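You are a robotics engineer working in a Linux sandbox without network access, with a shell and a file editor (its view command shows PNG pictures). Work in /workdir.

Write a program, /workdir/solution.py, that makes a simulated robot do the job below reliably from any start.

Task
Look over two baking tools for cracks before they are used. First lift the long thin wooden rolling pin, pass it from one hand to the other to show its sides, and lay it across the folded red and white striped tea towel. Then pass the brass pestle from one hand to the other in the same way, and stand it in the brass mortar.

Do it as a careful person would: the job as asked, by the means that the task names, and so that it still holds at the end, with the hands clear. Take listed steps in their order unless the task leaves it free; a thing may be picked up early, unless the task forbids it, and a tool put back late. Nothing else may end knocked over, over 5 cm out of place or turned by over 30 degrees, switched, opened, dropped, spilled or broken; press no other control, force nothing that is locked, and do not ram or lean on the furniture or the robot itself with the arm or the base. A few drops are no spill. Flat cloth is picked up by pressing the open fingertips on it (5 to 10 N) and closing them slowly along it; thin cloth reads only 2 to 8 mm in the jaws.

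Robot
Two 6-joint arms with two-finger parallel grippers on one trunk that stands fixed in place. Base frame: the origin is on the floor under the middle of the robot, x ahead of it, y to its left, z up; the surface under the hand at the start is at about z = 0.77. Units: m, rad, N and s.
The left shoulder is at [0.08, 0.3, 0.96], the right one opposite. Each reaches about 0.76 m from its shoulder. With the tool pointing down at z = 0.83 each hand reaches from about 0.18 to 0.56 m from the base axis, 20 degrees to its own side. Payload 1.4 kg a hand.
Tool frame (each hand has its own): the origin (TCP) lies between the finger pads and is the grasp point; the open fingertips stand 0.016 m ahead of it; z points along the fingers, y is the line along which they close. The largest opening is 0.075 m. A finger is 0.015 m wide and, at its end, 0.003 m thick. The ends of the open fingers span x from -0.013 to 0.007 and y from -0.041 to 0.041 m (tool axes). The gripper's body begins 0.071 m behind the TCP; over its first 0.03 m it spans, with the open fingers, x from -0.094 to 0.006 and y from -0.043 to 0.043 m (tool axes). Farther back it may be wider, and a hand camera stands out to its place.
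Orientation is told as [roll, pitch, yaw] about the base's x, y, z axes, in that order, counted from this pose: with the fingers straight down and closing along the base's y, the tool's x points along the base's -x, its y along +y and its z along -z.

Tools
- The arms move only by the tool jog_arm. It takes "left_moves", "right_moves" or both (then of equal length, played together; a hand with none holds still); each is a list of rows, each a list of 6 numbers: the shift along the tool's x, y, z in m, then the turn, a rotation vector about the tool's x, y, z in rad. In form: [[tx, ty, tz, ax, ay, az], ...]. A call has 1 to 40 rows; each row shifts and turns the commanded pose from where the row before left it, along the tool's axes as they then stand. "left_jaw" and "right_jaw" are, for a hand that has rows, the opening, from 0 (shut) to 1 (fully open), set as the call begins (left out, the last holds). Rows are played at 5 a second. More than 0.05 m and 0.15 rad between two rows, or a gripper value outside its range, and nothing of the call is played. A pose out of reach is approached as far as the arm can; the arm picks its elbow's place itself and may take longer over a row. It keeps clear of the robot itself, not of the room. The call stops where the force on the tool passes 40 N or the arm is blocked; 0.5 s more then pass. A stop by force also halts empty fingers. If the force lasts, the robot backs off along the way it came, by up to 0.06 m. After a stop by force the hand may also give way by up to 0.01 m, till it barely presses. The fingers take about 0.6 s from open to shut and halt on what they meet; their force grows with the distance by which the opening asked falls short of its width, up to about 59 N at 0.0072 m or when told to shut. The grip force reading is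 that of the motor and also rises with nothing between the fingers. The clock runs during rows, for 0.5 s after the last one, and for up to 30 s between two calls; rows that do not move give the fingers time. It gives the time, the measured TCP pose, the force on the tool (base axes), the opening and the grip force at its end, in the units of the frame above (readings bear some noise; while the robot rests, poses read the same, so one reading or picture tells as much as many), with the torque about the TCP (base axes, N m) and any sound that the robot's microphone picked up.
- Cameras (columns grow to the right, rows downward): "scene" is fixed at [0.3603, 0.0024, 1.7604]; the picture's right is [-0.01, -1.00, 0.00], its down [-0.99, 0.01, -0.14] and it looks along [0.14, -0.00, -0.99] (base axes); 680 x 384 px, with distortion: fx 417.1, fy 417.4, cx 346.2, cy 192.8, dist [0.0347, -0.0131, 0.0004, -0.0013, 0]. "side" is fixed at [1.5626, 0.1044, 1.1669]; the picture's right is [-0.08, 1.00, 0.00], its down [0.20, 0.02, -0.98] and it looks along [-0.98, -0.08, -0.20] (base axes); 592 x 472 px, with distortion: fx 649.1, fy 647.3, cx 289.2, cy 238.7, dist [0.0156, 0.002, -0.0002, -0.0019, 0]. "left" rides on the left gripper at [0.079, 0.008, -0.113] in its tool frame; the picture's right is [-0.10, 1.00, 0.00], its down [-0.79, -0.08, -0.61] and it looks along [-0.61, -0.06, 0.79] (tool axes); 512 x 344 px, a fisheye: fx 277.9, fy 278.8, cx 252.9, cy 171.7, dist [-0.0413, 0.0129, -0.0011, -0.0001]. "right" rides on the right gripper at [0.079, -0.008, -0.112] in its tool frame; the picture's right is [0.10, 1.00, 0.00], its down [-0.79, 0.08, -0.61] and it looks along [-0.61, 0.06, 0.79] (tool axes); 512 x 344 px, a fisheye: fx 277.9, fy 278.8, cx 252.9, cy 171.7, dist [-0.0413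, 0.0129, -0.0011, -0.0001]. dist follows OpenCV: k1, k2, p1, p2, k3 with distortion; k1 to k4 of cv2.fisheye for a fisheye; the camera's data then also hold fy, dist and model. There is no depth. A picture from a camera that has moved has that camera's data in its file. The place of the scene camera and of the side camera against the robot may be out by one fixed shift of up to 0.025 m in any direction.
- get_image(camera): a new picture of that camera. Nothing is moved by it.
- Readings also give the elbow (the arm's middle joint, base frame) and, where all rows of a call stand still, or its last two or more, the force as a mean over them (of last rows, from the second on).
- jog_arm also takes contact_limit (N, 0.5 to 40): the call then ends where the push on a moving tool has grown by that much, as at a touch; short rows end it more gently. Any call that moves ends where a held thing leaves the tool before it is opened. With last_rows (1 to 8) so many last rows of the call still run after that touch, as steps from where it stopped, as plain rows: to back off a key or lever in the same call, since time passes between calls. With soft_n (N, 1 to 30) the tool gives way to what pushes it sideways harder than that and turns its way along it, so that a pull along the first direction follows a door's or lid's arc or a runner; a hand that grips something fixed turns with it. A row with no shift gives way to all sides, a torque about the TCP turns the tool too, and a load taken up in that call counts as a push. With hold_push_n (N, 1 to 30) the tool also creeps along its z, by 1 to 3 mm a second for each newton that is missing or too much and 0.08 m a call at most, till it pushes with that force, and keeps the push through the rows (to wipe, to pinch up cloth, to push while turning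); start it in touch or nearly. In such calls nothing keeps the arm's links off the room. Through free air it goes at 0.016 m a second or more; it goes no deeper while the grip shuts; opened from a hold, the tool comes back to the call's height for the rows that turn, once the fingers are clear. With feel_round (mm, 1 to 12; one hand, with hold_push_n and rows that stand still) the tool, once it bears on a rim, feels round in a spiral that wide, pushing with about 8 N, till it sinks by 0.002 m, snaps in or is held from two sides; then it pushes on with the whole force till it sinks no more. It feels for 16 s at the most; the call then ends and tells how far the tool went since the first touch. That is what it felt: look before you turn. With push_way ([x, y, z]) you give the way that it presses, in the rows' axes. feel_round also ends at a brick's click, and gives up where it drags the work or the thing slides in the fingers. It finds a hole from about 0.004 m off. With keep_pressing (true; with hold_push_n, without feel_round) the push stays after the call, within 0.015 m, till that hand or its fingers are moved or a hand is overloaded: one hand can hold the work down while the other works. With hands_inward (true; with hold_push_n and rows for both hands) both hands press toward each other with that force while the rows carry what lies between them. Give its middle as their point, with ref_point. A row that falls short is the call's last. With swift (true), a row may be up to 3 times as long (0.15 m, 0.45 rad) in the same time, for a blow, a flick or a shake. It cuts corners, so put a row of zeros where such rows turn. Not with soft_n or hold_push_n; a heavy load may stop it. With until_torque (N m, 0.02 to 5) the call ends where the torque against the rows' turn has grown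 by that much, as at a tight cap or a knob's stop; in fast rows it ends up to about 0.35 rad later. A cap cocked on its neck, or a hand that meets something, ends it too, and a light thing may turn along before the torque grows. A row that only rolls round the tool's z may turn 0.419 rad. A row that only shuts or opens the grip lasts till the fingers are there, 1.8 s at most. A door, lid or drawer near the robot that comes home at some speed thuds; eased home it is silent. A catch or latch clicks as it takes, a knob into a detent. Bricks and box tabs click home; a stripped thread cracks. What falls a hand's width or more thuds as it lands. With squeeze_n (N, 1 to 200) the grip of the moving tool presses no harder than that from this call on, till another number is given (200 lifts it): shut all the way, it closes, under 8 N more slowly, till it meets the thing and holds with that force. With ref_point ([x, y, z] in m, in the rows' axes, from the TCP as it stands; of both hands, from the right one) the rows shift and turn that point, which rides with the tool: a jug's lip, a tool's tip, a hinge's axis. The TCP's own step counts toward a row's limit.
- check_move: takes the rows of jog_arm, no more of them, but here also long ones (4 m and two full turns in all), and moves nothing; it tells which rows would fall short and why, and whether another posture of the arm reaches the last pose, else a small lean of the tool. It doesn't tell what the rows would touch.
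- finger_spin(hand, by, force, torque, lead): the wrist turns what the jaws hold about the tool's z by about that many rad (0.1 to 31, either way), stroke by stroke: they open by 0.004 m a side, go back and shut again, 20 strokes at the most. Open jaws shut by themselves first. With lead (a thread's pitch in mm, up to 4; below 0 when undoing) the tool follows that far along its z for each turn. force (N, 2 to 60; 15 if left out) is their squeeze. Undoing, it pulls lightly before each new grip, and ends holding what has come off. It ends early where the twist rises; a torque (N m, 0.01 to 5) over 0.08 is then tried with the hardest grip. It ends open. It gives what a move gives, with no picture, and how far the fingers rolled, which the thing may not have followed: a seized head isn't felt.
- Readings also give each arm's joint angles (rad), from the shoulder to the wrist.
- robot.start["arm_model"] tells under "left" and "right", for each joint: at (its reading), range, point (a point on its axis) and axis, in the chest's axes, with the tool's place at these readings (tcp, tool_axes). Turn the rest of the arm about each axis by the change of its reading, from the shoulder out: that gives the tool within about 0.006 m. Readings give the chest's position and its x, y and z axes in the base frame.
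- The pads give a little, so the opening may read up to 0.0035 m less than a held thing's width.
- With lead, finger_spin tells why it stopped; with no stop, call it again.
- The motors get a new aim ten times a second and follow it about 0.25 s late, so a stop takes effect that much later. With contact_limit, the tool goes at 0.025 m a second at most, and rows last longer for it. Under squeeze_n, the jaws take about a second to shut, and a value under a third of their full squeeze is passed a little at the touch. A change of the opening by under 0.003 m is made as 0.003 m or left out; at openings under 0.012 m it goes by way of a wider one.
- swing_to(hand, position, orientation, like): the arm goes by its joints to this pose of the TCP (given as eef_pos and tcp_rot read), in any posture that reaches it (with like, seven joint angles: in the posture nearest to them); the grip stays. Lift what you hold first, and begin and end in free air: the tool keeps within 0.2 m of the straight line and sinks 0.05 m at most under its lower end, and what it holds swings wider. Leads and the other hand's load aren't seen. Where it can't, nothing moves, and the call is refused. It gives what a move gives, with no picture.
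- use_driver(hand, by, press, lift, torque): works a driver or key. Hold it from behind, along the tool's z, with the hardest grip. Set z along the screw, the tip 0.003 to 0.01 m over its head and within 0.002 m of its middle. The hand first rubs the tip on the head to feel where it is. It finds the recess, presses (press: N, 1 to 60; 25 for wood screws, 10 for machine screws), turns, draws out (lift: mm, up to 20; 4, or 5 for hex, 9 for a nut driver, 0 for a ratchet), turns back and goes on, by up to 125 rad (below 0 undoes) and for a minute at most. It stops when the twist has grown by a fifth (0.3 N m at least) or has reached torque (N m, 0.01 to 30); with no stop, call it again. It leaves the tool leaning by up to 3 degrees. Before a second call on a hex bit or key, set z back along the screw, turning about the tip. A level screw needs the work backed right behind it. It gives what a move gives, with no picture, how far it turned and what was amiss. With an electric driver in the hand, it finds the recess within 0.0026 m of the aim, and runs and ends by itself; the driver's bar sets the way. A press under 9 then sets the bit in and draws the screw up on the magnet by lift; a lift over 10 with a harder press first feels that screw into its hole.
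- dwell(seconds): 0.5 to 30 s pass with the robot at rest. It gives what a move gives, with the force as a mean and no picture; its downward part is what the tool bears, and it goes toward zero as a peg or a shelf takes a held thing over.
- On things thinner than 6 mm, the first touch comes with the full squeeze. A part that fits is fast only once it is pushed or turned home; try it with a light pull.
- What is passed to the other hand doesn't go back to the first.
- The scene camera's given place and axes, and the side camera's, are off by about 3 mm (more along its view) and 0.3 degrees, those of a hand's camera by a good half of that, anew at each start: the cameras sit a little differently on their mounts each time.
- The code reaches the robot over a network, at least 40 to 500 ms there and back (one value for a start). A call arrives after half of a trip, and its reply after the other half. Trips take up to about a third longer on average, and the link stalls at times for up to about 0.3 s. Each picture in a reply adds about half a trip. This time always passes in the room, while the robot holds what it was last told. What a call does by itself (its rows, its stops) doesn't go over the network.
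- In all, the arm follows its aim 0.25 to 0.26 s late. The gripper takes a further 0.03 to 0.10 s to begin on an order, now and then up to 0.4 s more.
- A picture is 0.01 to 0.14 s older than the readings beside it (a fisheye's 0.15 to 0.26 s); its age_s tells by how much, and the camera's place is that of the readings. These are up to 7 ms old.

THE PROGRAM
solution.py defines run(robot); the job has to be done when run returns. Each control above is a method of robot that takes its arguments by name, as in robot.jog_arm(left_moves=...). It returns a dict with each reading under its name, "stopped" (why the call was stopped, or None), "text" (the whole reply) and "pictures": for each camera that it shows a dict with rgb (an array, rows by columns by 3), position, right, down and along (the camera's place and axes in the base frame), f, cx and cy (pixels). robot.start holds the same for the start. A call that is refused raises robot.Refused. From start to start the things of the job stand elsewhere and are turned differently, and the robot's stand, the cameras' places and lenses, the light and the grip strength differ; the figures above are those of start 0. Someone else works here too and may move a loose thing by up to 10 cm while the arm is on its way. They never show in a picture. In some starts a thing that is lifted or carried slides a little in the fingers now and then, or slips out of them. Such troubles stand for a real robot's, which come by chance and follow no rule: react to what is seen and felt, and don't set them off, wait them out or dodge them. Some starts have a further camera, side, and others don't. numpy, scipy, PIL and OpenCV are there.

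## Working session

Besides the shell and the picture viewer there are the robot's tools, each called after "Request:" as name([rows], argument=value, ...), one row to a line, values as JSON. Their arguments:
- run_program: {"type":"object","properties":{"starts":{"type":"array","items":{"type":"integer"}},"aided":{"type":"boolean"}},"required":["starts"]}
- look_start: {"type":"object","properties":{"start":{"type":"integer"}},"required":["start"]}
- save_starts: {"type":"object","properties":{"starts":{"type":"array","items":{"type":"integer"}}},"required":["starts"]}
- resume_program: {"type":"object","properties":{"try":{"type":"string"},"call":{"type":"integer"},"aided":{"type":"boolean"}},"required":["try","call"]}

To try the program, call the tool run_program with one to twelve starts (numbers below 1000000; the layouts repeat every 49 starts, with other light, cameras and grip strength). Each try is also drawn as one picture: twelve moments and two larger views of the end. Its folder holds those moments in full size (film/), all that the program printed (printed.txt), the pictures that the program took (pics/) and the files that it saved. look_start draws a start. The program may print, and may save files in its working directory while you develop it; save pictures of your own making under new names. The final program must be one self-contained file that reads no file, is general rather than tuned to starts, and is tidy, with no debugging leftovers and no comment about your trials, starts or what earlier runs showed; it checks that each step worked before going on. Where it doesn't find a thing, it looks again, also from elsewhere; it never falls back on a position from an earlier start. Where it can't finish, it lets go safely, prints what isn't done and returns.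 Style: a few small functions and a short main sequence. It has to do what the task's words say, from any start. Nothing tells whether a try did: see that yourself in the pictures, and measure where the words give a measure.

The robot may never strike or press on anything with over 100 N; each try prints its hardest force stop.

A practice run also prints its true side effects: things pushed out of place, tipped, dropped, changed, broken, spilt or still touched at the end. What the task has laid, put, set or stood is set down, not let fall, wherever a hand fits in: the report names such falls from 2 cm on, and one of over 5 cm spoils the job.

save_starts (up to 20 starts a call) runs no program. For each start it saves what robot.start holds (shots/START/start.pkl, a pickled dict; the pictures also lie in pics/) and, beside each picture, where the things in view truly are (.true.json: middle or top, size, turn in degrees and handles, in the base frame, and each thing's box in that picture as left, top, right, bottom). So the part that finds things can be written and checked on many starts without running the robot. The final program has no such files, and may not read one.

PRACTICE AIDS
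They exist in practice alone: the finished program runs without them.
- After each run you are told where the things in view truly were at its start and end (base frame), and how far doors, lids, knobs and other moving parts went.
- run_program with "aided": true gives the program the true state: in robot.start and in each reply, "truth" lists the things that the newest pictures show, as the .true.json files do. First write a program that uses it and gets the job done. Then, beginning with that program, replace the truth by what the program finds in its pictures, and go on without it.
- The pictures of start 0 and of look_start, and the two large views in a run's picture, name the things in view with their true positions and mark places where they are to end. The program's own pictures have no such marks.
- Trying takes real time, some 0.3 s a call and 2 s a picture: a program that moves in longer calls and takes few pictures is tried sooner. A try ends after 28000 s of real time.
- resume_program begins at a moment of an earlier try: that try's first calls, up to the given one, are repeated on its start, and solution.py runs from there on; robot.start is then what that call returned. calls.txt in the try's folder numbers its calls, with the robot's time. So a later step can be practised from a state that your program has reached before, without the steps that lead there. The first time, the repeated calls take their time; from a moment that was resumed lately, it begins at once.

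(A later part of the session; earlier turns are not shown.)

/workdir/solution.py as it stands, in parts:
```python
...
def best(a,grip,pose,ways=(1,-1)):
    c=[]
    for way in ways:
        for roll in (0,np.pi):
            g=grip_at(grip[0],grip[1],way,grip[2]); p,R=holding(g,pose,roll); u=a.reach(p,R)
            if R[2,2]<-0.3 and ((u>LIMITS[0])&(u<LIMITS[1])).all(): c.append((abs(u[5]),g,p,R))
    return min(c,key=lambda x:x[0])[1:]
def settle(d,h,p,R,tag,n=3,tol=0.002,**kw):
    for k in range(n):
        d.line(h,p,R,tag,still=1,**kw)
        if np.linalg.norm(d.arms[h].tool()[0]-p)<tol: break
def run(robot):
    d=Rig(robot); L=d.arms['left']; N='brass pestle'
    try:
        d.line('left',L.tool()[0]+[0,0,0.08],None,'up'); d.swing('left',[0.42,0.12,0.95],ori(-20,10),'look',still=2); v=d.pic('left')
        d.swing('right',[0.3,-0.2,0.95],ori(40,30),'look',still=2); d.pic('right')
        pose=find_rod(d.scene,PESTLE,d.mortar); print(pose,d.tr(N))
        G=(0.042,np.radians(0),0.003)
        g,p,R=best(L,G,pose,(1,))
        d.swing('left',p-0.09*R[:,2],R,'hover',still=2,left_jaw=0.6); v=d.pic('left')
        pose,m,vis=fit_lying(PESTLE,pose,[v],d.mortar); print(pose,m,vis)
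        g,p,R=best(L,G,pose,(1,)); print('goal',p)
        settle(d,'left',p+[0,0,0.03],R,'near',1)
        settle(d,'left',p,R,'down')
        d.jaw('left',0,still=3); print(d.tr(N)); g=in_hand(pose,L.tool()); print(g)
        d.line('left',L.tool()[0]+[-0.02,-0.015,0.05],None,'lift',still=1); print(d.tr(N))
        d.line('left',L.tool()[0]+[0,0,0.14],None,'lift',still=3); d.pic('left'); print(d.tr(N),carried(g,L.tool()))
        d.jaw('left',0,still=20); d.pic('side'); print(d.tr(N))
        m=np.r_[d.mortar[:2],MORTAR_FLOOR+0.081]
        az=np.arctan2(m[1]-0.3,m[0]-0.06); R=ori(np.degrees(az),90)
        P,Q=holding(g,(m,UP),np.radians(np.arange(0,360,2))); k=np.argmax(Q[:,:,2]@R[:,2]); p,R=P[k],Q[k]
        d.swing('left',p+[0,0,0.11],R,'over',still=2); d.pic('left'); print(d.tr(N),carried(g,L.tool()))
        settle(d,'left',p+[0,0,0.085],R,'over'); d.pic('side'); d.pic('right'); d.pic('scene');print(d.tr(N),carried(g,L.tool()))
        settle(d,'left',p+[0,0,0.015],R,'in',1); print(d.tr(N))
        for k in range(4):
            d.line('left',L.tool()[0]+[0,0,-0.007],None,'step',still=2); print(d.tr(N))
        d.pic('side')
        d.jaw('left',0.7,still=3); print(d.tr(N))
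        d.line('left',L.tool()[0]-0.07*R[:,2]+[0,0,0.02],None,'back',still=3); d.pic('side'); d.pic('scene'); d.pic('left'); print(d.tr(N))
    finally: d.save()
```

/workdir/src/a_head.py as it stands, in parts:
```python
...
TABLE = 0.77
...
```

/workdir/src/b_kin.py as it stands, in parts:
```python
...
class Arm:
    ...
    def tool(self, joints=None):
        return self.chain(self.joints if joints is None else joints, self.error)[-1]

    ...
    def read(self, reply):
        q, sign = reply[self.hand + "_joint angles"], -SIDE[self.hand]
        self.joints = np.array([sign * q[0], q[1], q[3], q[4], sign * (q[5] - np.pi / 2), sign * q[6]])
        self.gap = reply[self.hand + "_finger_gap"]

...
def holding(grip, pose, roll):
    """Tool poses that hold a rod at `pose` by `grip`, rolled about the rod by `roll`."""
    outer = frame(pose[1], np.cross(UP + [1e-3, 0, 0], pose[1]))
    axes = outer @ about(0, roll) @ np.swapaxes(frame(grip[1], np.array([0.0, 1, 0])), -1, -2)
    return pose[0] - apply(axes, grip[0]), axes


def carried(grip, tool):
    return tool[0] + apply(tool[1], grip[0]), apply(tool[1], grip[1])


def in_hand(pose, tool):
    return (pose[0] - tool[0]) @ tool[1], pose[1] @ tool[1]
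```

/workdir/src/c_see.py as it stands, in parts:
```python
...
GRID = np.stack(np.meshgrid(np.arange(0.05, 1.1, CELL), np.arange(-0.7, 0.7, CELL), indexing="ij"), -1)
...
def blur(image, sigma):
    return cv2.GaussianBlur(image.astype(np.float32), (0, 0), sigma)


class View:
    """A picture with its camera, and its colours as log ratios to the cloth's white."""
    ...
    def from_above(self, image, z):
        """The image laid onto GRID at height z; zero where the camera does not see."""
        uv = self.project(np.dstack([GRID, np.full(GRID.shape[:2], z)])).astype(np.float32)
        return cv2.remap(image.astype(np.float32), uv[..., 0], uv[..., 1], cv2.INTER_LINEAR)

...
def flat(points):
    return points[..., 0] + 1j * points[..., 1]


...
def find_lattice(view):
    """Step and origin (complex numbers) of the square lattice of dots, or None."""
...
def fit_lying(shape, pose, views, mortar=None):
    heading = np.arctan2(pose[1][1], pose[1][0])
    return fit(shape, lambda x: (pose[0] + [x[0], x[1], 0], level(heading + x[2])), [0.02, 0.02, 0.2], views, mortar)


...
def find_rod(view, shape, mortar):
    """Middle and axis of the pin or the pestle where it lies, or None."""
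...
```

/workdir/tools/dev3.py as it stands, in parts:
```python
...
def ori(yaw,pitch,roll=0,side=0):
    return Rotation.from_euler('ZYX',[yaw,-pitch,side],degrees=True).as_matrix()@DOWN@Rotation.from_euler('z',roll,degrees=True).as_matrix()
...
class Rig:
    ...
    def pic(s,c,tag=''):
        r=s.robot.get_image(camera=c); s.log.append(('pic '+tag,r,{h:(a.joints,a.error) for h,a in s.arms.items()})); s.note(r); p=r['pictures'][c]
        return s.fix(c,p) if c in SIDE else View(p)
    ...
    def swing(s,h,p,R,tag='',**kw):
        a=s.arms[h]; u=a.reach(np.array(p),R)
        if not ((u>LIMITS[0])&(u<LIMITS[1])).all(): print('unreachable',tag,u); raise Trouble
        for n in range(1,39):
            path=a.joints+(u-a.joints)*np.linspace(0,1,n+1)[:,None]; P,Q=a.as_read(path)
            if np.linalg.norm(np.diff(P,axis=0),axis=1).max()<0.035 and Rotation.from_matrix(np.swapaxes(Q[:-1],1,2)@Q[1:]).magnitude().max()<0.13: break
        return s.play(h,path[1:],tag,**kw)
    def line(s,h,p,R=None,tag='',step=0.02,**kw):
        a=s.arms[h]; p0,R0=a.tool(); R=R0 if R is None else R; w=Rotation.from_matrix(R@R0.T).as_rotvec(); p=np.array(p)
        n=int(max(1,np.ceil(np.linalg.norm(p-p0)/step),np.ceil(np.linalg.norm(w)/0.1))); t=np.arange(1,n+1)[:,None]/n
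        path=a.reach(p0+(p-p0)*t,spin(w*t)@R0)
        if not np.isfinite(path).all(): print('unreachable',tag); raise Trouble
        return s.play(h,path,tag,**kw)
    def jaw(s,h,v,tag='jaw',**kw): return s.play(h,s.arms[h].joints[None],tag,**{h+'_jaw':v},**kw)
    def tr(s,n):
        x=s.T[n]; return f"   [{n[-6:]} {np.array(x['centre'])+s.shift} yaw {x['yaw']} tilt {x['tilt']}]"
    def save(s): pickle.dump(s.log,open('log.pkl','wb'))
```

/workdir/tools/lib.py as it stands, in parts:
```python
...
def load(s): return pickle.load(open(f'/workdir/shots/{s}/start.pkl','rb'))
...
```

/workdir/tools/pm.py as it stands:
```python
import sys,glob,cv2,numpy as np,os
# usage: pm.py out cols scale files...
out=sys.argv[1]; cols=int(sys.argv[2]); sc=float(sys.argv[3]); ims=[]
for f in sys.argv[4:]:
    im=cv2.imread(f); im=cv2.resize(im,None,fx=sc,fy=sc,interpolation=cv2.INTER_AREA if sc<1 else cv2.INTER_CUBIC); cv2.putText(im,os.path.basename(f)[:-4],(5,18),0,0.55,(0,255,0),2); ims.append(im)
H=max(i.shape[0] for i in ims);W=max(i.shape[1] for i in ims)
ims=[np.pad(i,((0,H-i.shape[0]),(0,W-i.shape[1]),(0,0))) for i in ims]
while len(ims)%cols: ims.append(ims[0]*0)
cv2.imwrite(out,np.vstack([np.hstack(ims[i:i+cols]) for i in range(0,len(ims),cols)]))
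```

View /workdir/view/a.png

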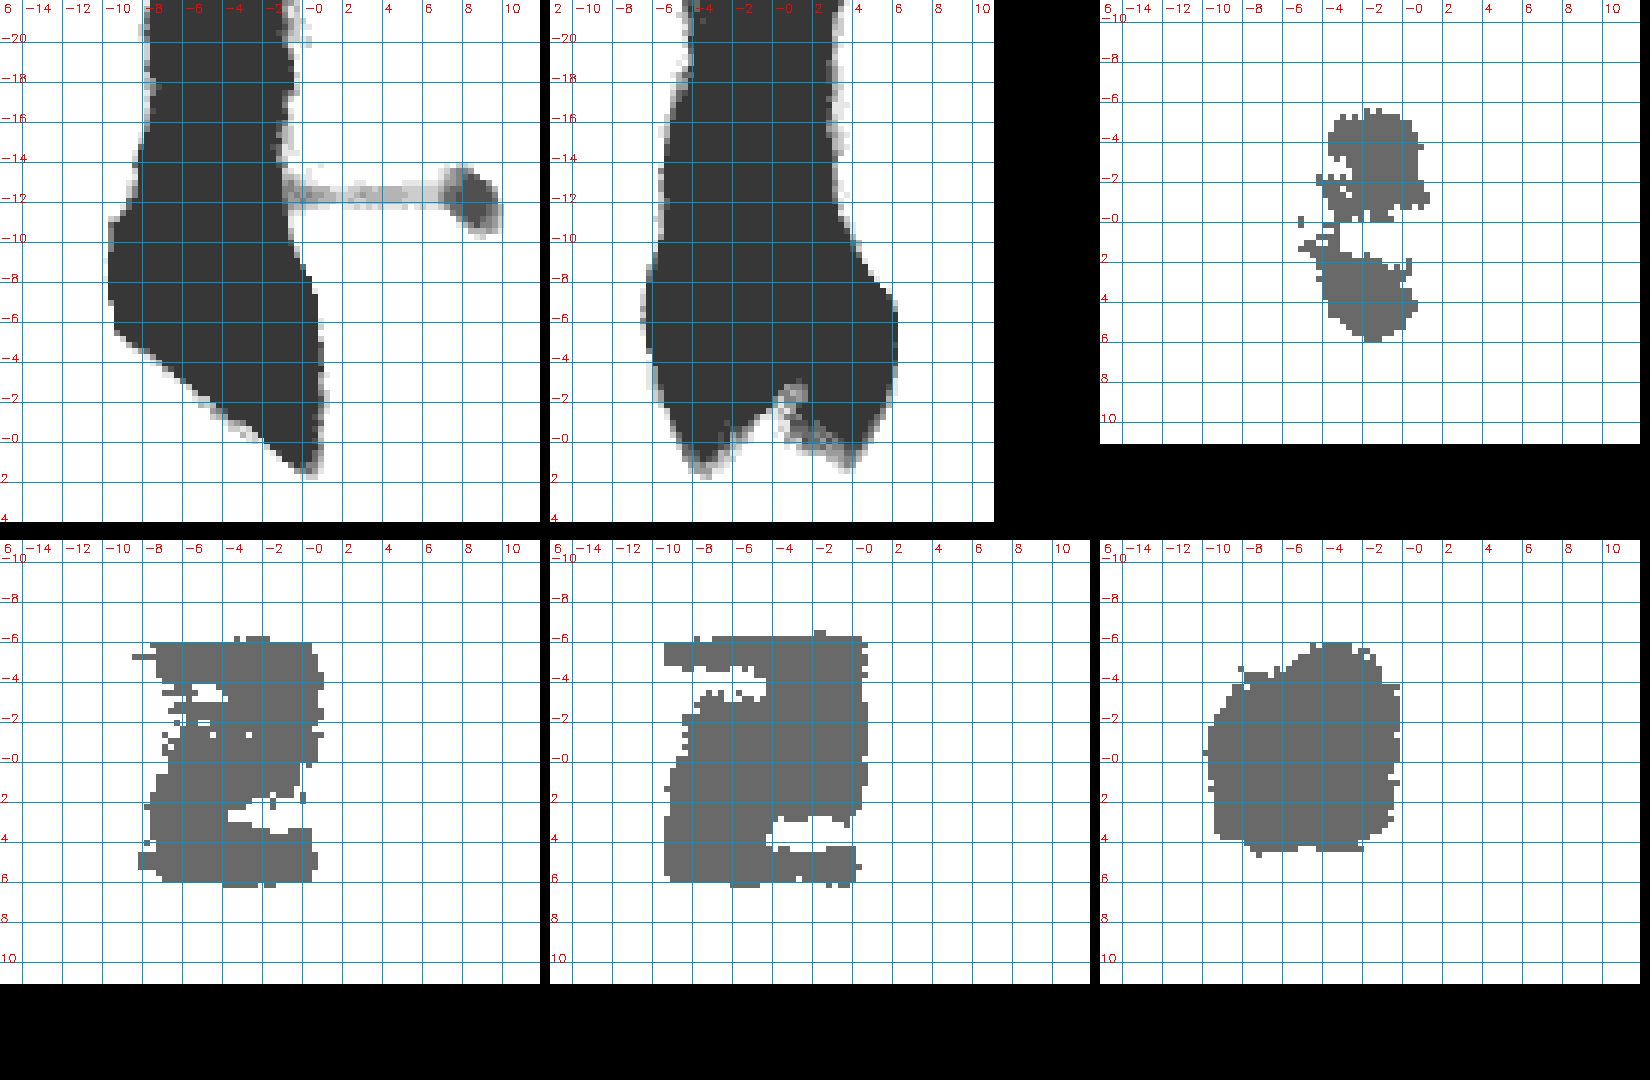

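```bash
cd /workdir; python - <<'E'
s=open('solution.py').read()
i=s.index('def run(robot)')
s=s[:i]+'''def run(robot):
    d=Rig(robot); L=d.arms['left']; Rr=d.arms['right']; N='brass pestle'; P_='thin rolling pin'
    try:
        d.line('left',L.tool()[0]+[0,0,0.08],None,'up'); d.swing('left',[0.42,0.16,0.95],ori(-20,10),'look',still=2); v=d.pic('left')
        pin=find_rod(d.scene,PIN,d.mortar); 
        if pin[1][1]>0: pin=(pin[0],-pin[1])
        G=(0.12,0.,0.006)
        g,p,R=best(Rr,G,pin)
        d.swing('right',p+[0,0,0.1],R,'hover',still=2,right_jaw=0.6); v=d.pic('right')
        pin,m,vis=fit_lying(PIN,pin,[v,d.scene]); g,p,R=best(Rr,G,pin)
        settle(d,'right',p,R,'down'); d.jaw('right',0,still=3); g=in_hand(pin,Rr.tool())
        d.line('right',Rr.tool()[0]+[0,0,0.05],None,'lift',still=3); d.pic('right'); print(d.tr(P_),carried(g,Rr.tool()))
        d.jaw('right',0,still=15); d.pic('side'); print(d.tr(P_))
        settle(d,'right',p,R,'down',2); d.jaw('right',0.6,still=3); print(d.tr(P_))
        d.line('right',p+[0,0,0.12],R,'up')
        d.swing('right',[0.45,-0.15,0.98],ori(40,35),'look',still=2); d.pic('right')
        pose=find_rod(d.scene,PESTLE,d.mortar); print(pose,d.tr(N))
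        G=(0.042,np.radians(28),0.003)
        g,p,R=best(L,G,pose,(1,))
        d.swing('left',p-0.09*R[:,2],R,'hover',still=2,left_jaw=0.6); v=d.pic('left')
        pose,m,vis=fit_lying(PESTLE,pose,[v],d.mortar); print(pose,m,vis)
        g,p,R=best(L,G,pose,(1,)); print('goal',p)
        settle(d,'left',p,R,'down')
        d.jaw('left',0,still=3); print(d.tr(N)); g=in_hand(pose,L.tool()); print(g)
        d.line('left',L.tool()[0]+[-0.03,0,0.18],None,'lift',still=3); d.pic('left'); print(d.tr(N),carried(g,L.tool()))
        d.jaw('left',0,still=20); d.pic('side'); d.pic('right'); print(d.tr(N))
        m=np.r_[d.mortar[:2],MORTAR_FLOOR+0.081]
        az=np.arctan2(m[1]-0.3,m[0]-0.06); R=ori(np.degrees(az),90)
        P,Q=holding(g,(m,UP),np.radians(np.arange(0,360,2))); k=np.argmax(Q[:,:,2]@R[:,2]); p,R=P[k],Q[k]
        d.swing('left',p+[0,0,0.11],R,'over',still=2); d.pic('left'); print(d.tr(N),carried(g,L.tool()))
        settle(d,'left',p+[0,0,0.085],R,'over'); d.pic('side'); d.pic('right'); d.pic('scene');print(d.tr(N),carried(g,L.tool()))
    finally: d.save()
'''
open('solution.py','w').write(s)
E
```

```text
(no output)
```

Request:
run_program(starts=[17], aided=true)

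```text
start 17: the program ran to its end; ended at 68 s after 37 calls; force stops 0; side effects: pestle is still touched; picture: runs/008_start17/film.png
truly, at the start (base frame, m): thin rolling pin middle [0.479, -0.111, 0.781], turned 83.0 degrees; folded tea towel middle [0.64, -0.261, 0.778], turned 83.0 degrees; brass pestle middle [0.55, 0.14, 0.784], turned 90.0 degrees; brass mortar middle [0.656, 0.021, 0.808], turned -176.0 degrees; tea glass middle [0.69, 0.35, 0.813], turned 90.0 degrees; tea glass middle [0.67, 0.44, 0.813], turned 90.0 degrees; garlic clove middle [0.748, 0.211, 0.777], turned -150.0 degrees; tea saucer middle [0.67, 0.56, 0.778], turned 124.0 degrees; garlic clove middle [0.748, 0.176, 0.777], turned -170.0 degrees; garlic clove middle [0.749, 0.142, 0.777], turned 170.0 degrees; sponge middle [0.68, -0.6, 0.786]
truly, at the end (base frame, m): thin rolling pin middle [0.482, -0.112, 0.781], turned 83.0 degrees; folded tea towel middle [0.64, -0.261, 0.778], turned 83.0 degrees; brass pestle middle [0.656, 0.019, 0.944], turned -16.0 degrees; brass mortar middle [0.656, 0.021, 0.808], turned -176.0 degrees; garlic clove middle [0.749, 0.142, 0.777], turned 170.0 degrees; garlic clove middle [0.748, 0.176, 0.777], turned -170.0 degrees; garlic clove middle [0.748, 0.211, 0.777], turned -150.0 degrees; small steel bowl middle [0.89, -0.03, 0.79], turned 90.0 degrees; ground coffee pot middle [0.91, 0.13, 0.795], turned -90.0 degrees; bean pot middle [0.89, -0.17, 0.8], turned 90.0 degrees; tea glass middle [0.69, 0.35, 0.813], turned 90.0 degrees; juice jug middle [0.851, 0.301, 0.815], turned 150.0 degrees
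gap=0.0451 g=0.1  
  fix left [-1.7 -0.6 -1.5] [ 0.17  0.17 -0.26]
(array([0.537, 0.152, 0.784]), array([ 0.993, -0.121,  0.   ])) 0.8991128 0.9975429975429976
goal [0.577 0.147 0.787]
down t=42.3 l p=[0.577 0.15  0.788] e=[-0.3  2.9  1.6] er=[0.  0.1 0.2] F=[-8.2, 1.8, 3.0] T=[-0.04, 0.02, 0.03] gap=0.0451 g=0.1  
down t=43.6 l p=[0.576 0.149 0.788] e=[-1.   1.9  1.2] er=[0.1 0.4 0.2] F=[-7.5, 2.0, 3.1] T=[-0.04, -0.02, 0.01] gap=0.0451 g=0.0  
down t=44.9 l p=[0.576 0.147 0.788] e=[-1.5  0.3  1.1] er=[0.  0.3 0. ] F=[-1.4, -0.2, 4.5] T=[-0.19, 0.02, -0.04] gap=0.0448 g=0.1  
jaw t=46.8 l p=[0.577 0.147 0.789] e=[ 1.4 -0.6  0.9] er=[-0.1 -0.3 -0. ] F=[0.21, 0.17, 3.65] T=[-0.03, 0.19, -0.02] gap=0.0193 g=57.7  
   [pestle [0.539 0.153 0.784] yaw 91.0 tilt 91]
(array([ 0.038,  0.   , -0.015]), array([-0.883, -0.   ,  0.469]))
lift t=50.4 l p=[0.546 0.149 0.931] e=[ -0.9   1.9 -38. ] er=[ 1.1  3.1 -0.2] F=[-1.38, 1.17, -5.39] T=[0.0, -0.14, -0.03] gap=0.019 g=58.0  
  fix left [ 0.3  2.5 -1.7] [0.06 0.16 0.25]
   [pestle [0.508 0.155 0.928] yaw 106.0 tilt 94] (array([0.506, 0.156, 0.927]), array([ 0.991, -0.12 , -0.059]))
jaw t=56.2 l p=[0.547 0.151 0.931] e=[ 0.4 -0.1  1.6] er=[-0.1 -0.2  0. ] F=[1.3, 0.1, -4.94] T=[-0.01, -0.18, -0.01] gap=0.019 g=57.9  
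  fix right [-0.4  0.1  0. ] [-0.14  0.02 -0.01]
   [pestle [0.508 0.155 0.928] yaw 105.0 tilt 94]
over t=61.6 l p=[0.644 0.032 1.024] e=[ 3.7 -2.5  5. ] er=[1.1 1.9 0.3] F=[0.85, -0.13, -0.52] T=[-0.02, 0.09, 0.02] gap=0.019 g=58.1  
  no fix left
   [pestle [0.646 0.032 0.981] yaw -15.0 tilt 3] (array([0.647, 0.032, 0.983]), array([ 0.033, -0.018,  0.999]))
over t=63.8 l p=[0.641 0.033 0.981] e=[  0.7  -1.6 -12.4] er=[1.1 1.9 0.1] F=[-5.1, 2.9, -1.3] T=[0.1, 0.04, -0.03] gap=0.019 g=58.3  
over t=64.9 l p=[0.641 0.033 0.984] e=[ 1.2 -2.2 -9.4] er=[0.9 1.3 0. ] F=[-4.3, 1.8, -1.0] T=[-0.01, 0.07, 0.03] gap=0.019 g=57.6  ['left hand out of reach, approached as far as the arm can: row 1 (row 1: joint 4 at its end (1 is at the shoulder); short by 0.009 m and 0.035 rad)']
over t=66.1 l p=[0.642 0.034 0.986] e=[ 1.8 -0.5 -7.9] er=[0.6 1.3 0. ] F=[2.1, -1.7, -4.0] T=[0.08, 0.14, 0.09] gap=0.019 g=58.1  ['left hand out of reach, approached as far as the arm can: row 1 (row 1: joint 4 at its end (1 is at the shoulder); short by 0.005 m and 0.017 rad)']
  fix right [-0.3  0.1 -0.1] [-0.11  0.01  0.02]
   [pestle [0.644 0.031 0.944] yaw -16.0 tilt 2] (array([0.645, 0.033, 0.945]), array([ 0.022, -0.011,  1.   ]))
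```

```bash
cd /workdir; cat runs/008_start17/printed.txt | cut -c1-250 | head -32;  python tools/pm.py view/m.png 4 0.95 runs/008_start17/pics/0[0-9][1-9]_*.png runs/008_start17/pics/0[1-9]0_*.png
```

```text
  fix left [-12.9  12.8   1.1] [-1.74 -1.97 -0.46]
  fix right [-12.9  13.1   2.4] [0.14 2.81 1.07]
up t=2.4 l p=[0.381 0.316 0.961] e=[-2.9  0.7 -5.6] er=[-0.  1.  0.] F=[-3.4, 0.4, -3.4] T=[-0.02, -0.05, 0.01] gap=0.075 g=0.1  
look t=4.7 l p=[0.419 0.161 0.959] e=[-1.1  0.9  8.8] er=[-0.1 -0.9 -0.4] F=[-7.66, 3.09, -2.91] T=[0.01, 0.01, -0.06] gap=0.075 g=0.0  
  fix left [ 0.7 -0.9 -1. ] [ 0.16  0.06 -0.1 ]
hover t=10.7 r p=[ 0.453 -0.214  0.889] e=[-0.1 -2.8  2.1] er=[-0.  -0.5 -0.7] F=[-5.68, -1.85, -0.98] T=[-0.03, -0.03, -0.04] gap=0.0451 g=0.1  
  fix right [ 0.4 -4.4  0.5] [-0.2   0.31 -0.03]
down t=14.2 r p=[ 0.456 -0.211  0.792] e=[2.6 1.  5.2] er=[-0.1 -0.5  0.5] F=[-0.2, -0.9, 1.5] T=[-0.03, 0.02, -0.03] gap=0.0451 g=0.1  
down t=15.5 r p=[ 0.455 -0.211  0.787] e=[0.7 0.8 0.5] er=[-0.   0.1  0.5] F=[-1.8, -0.6, 3.0] T=[-0.04, 0.11, -0.03] gap=0.0451 g=0.0  
jaw t=17.4 r p=[ 0.455 -0.211  0.788] e=[0.2 0.2 0.5] er=[-0.1 -0.  -0.1] F=[-3.41, -1.63, 2.8] T=[0.08, 0.0, 0.04] gap=0.021 g=58.2  
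lift t=19.5 r p=[ 0.448 -0.213  0.821] e=[ -7.2  -1.9 -17.3] er=[-0.4  2.1 -0.2] F=[-0.88, -0.05, -3.03] T=[-0.05, -0.01, -0.02] gap=0.021 g=58.0  
  fix right [ 1.1  0.6 -1.4] [0.06 0.02 0.15]
   [ng pin [ 0.462 -0.101  0.811] yaw 83.0 tilt 3] (array([ 0.462, -0.094,  0.811]), array([-0.122, -0.992,  0.011]))
jaw t=24.3 r p=[ 0.448 -0.212  0.82 ] e=[0. 0. 0.] er=[0. 0. 0.] F=[-0.17, -0.15, -2.78] T=[-0.07, 0.02, -0.02] gap=0.021 g=57.4  
   [ng pin [ 0.462 -0.101  0.811] yaw 83.0 tilt 3]
down t=26.5 r p=[ 0.46  -0.209  0.8  ] e=[ 6.   2.6 12.9] er=[ 0.6 -1.2  0.1] F=[-0.1, 1.0, 0.8] T=[-0.14, 0.03, -0.02] gap=0.021 g=57.7  
down t=27.8 r p=[ 0.454 -0.211  0.787] e=[ 0.1  0.9 -0.2] er=[ 0.  -0.2  0.2] F=[-4.5, -0.9, 1.5] T=[-0.11, 0.05, 0.0] gap=0.021 g=58.3  
jaw t=29.7 r p=[ 0.455 -0.21   0.787] e=[0.9 0.3 0.4] er=[ 0.1 -0.2 -0. ] F=[-2.85, -0.82, 1.23] T=[0.02, -0.04, 0.0] gap=0.0448 g=0.1  
   [ng pin [ 0.47  -0.1    0.781] yaw 83.0 tilt 9]
up t=31.9 r p=[ 0.45  -0.212  0.895] e=[ -4.2  -0.1 -12.3] er=[-0.4  1.4  0. ] F=[-1.2, -0.7, -1.7] T=[0.01, -0.04, 0.05] gap=0.0448 g=0.1  
look t=34.8 r p=[ 0.451 -0.151  0.986] e=[ 1.2 -0.9  6.1] er=[-0.1 -0.2  0.1] F=[5.14, 1.78, 1.62] T=[-0.07, 0.07, -0.02] gap=0.0448 g=0.0  
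  fix right [-2.9  1.2 -0.9] [-0.39 -0.01  0.09]
(array([0.539, 0.152, 0.784]), array([ 0.991, -0.131,  0.   ]))    [pestle [0.538 0.152 0.784] yaw 90.0 tilt 91]
hover t=39.4 l p=[0.54  0.149 0.87 ] e=[ 2.8 -3.8  3.8] er=[ 0.  -0.5 -0.2] F=[-3.37, 1.08, 1.18] T=[0.0, 0.02, -0.08] gap=0.0451 g=0.1  
  fix left [-1.7 -0.6 -1.5] [ 0.17  0.17 -0.26]
(array([0.537, 0.152, 0.784]), array([ 0.993, -0.121,  0.   ])) 0.8991128 0.9975429975429976
goal [0.577 0.147 0.787]
down t=42.3 l p=[0.577 0.15  0.788] e=[-0.3  2.9  1.6] er=[0.  0.1 0.2] F=[-8.2, 1.8, 3.0] T=[-0.04, 0.02, 0.03] gap=0.0451 g=0.1  
down t=43.6 l p=[0.576 0.149 0.788] e=[-1.   1.9  1.2] er=[0.1 0.4 0.2] F=[-7.5, 2.0, 3.1] T=[-0.04, -0.02, 0.01] gap=0.0451 g=0.0  
down t=44.9 l p=[0.576 0.147 0.788] e=[-1.5  0.3  1.1] er=[0.  0.3 0. ] F=[-1.4, -0.2, 4.5] T=[-0.19, 0.02, -0.04] gap=0.0448 g=0.1  
jaw t=46.8 l p=[0.577 0.147 0.789] e=[ 1.4 -0.6  0.9] er=[-0.1 -0.3 -0. ] F=[0.21, 0.17, 3.65] T=[-0.03, 0.19, -0.02] gap=0.0193 g=57.7  
   [pestle [0.539 0.153 0.784] yaw 91.0 tilt 91][ WARN:0@0.154] global loadsave.cpp:275 findDecoder imread_('runs/008_start17/pics/0[1-9]0_*.png'): can't open/read file: check file path/integrity
Traceback (most recent call last):
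  File "/workdir/tools/pm.py", line 5, in <module>
    im=cv2.imread(f); im=cv2.resize(im,None,fx=sc,fy=sc,interpolation=cv2.INTER_AREA if sc<1 else cv2.INTER_CUBIC); cv2.putText(im,os.path.basename(f)[:-4],(5,18),0,0.55,(0,255,0),2); ims.append(im)
                         ~~~~~~~~~~^^^^^^^^^^^^^^^^^^^^^^^^^^^^^^^^^^^^^^^^^^^^^^^^^^^^^^^^^^^^^^^^^^^^^^^^^^^^^^^
cv2.error: OpenCV(4.12.0) /io/opencv/modules/imgproc/src/resize.cpp:4208: error: (-215:Assertion failed) !ssize.empty() in function 'resize'
```

View /workdir/view/m.png

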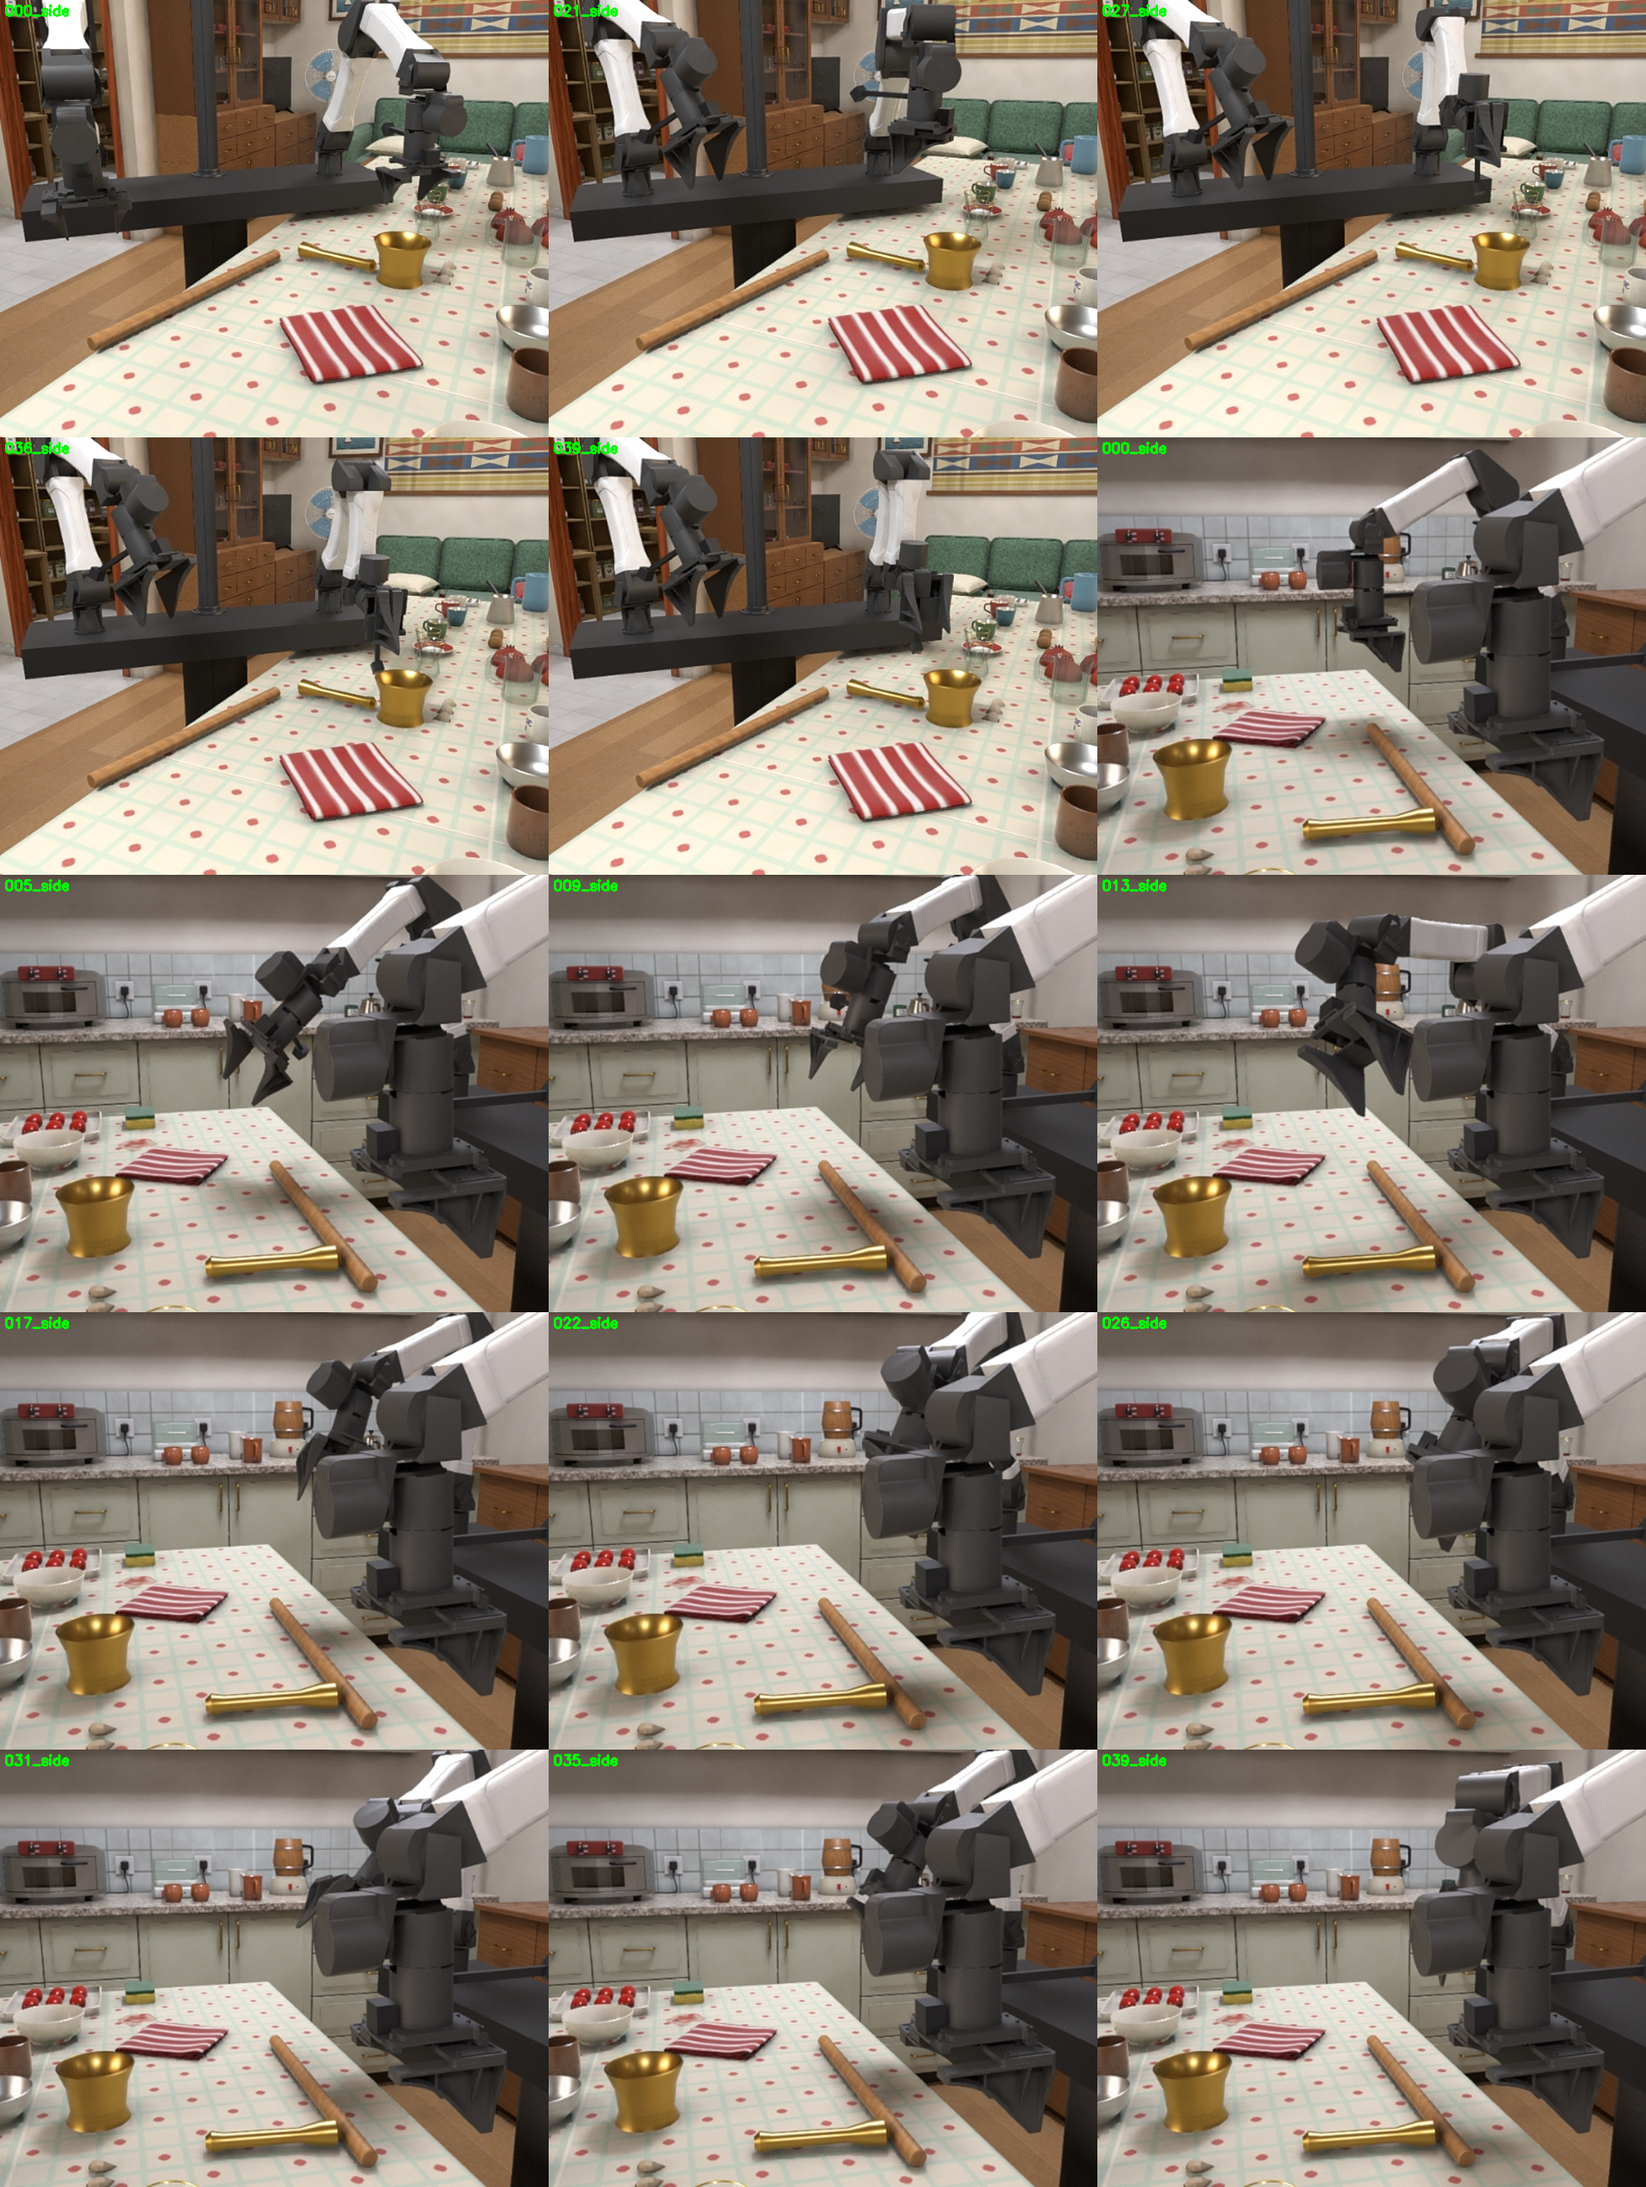

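```bash
cd /workdir; export OMP_NUM_THREADS=1; cat > tools/t_clut.py <<'E'
import sys,time; sys.path.insert(0,'tools')
from lib import load,truth,tool
exec(''.join(open('/workdir/src/'+f).read() for f in ('a_head.py','b_kin.py','c_see.py')))
def clothness(view,lat):
    step,origin=lat
    cells=(flat(GRID)-origin)/step
    label=(np.floor(cells.real%1*24)*24+np.floor(cells.imag%1*24)).astype(int)
    red=view.from_above(view.red,TABLE); yellow=view.from_above(view.yellow,TABLE); seen=view.from_above(np.ones_like(view.red),TABLE)>0.99
    light=view.from_above(view.light,TABLE)
    pale=seen&(abs(yellow)<0.2)&(light>-1.2)&(abs(yellow)<0.08+np.maximum(red,0)*.1+.1)
    tile=np.array(labelled_median(red[pale],label[pale],np.arange(576)))
    exp=tile[label]
    lim=3*np.median(abs(tile-np.median(tile)))
    hp=lambda im:(im-blur(im,3)).clip(-lim,lim)
    a,b=hp(red),hp(exp)
    ncc=blur(a*b,3)/np.sqrt(blur(a*a,3)*blur(b*b,3)+1e-9)
    return ncc,seen,lim
ims=[]
for s in map(int,sys.argv[1:]):
    st=load(s); v=View(st['pictures']['scene']); lat=find_lattice(v); t0=time.time()
    n,seen,lim=clothness(v,lat); print(s,lim,time.time()-t0,np.percentile(n[seen],[25,50,75]))
    rgb=np.dstack([v.from_above(st['pictures']['scene']['rgb'][...,k],TABLE) for k in (2,1,0)])
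    g=np.dstack([n.clip(0,1)*255]*3); g[n<0.45]*=[0.3,0.3,1]; g[n<.45,2]=150
    ims.append(np.hstack([rgb,g])[::-1].astype(np.uint8))
cv2.imwrite('view/m.png',np.vstack([np.hstack(ims[i:i+2]) for i in range(0,len(ims),2)]))
E
python tools/t_clut.py 0 1 11 13 17 19 21 37
```

```text
0 0.04673903 0.2218017578125 [0.02436031 0.53228074 0.92000926]
1 0.04684899 0.1788179874420166 [0.03874832 0.61905521 0.91330791]
11 0.048551 0.19296050071716309 [-0.00311078  0.39304751  0.90496522]
13 0.048710585 0.19381475448608398 [0.00330993 0.41742095 0.88011783]
17 0.043839864 0.19681930541992188 [0.08195962 0.72310871 0.90664411]
19 0.05131633 0.19297504425048828 [-0.00763425  0.42241526  0.91542798]
21 0.04727643 0.1993086338043213 [0.02966681 0.52976859 0.86898178]
37 0.058849737 0.19065189361572266 [0.0571174  0.66364896 0.91493505]
```

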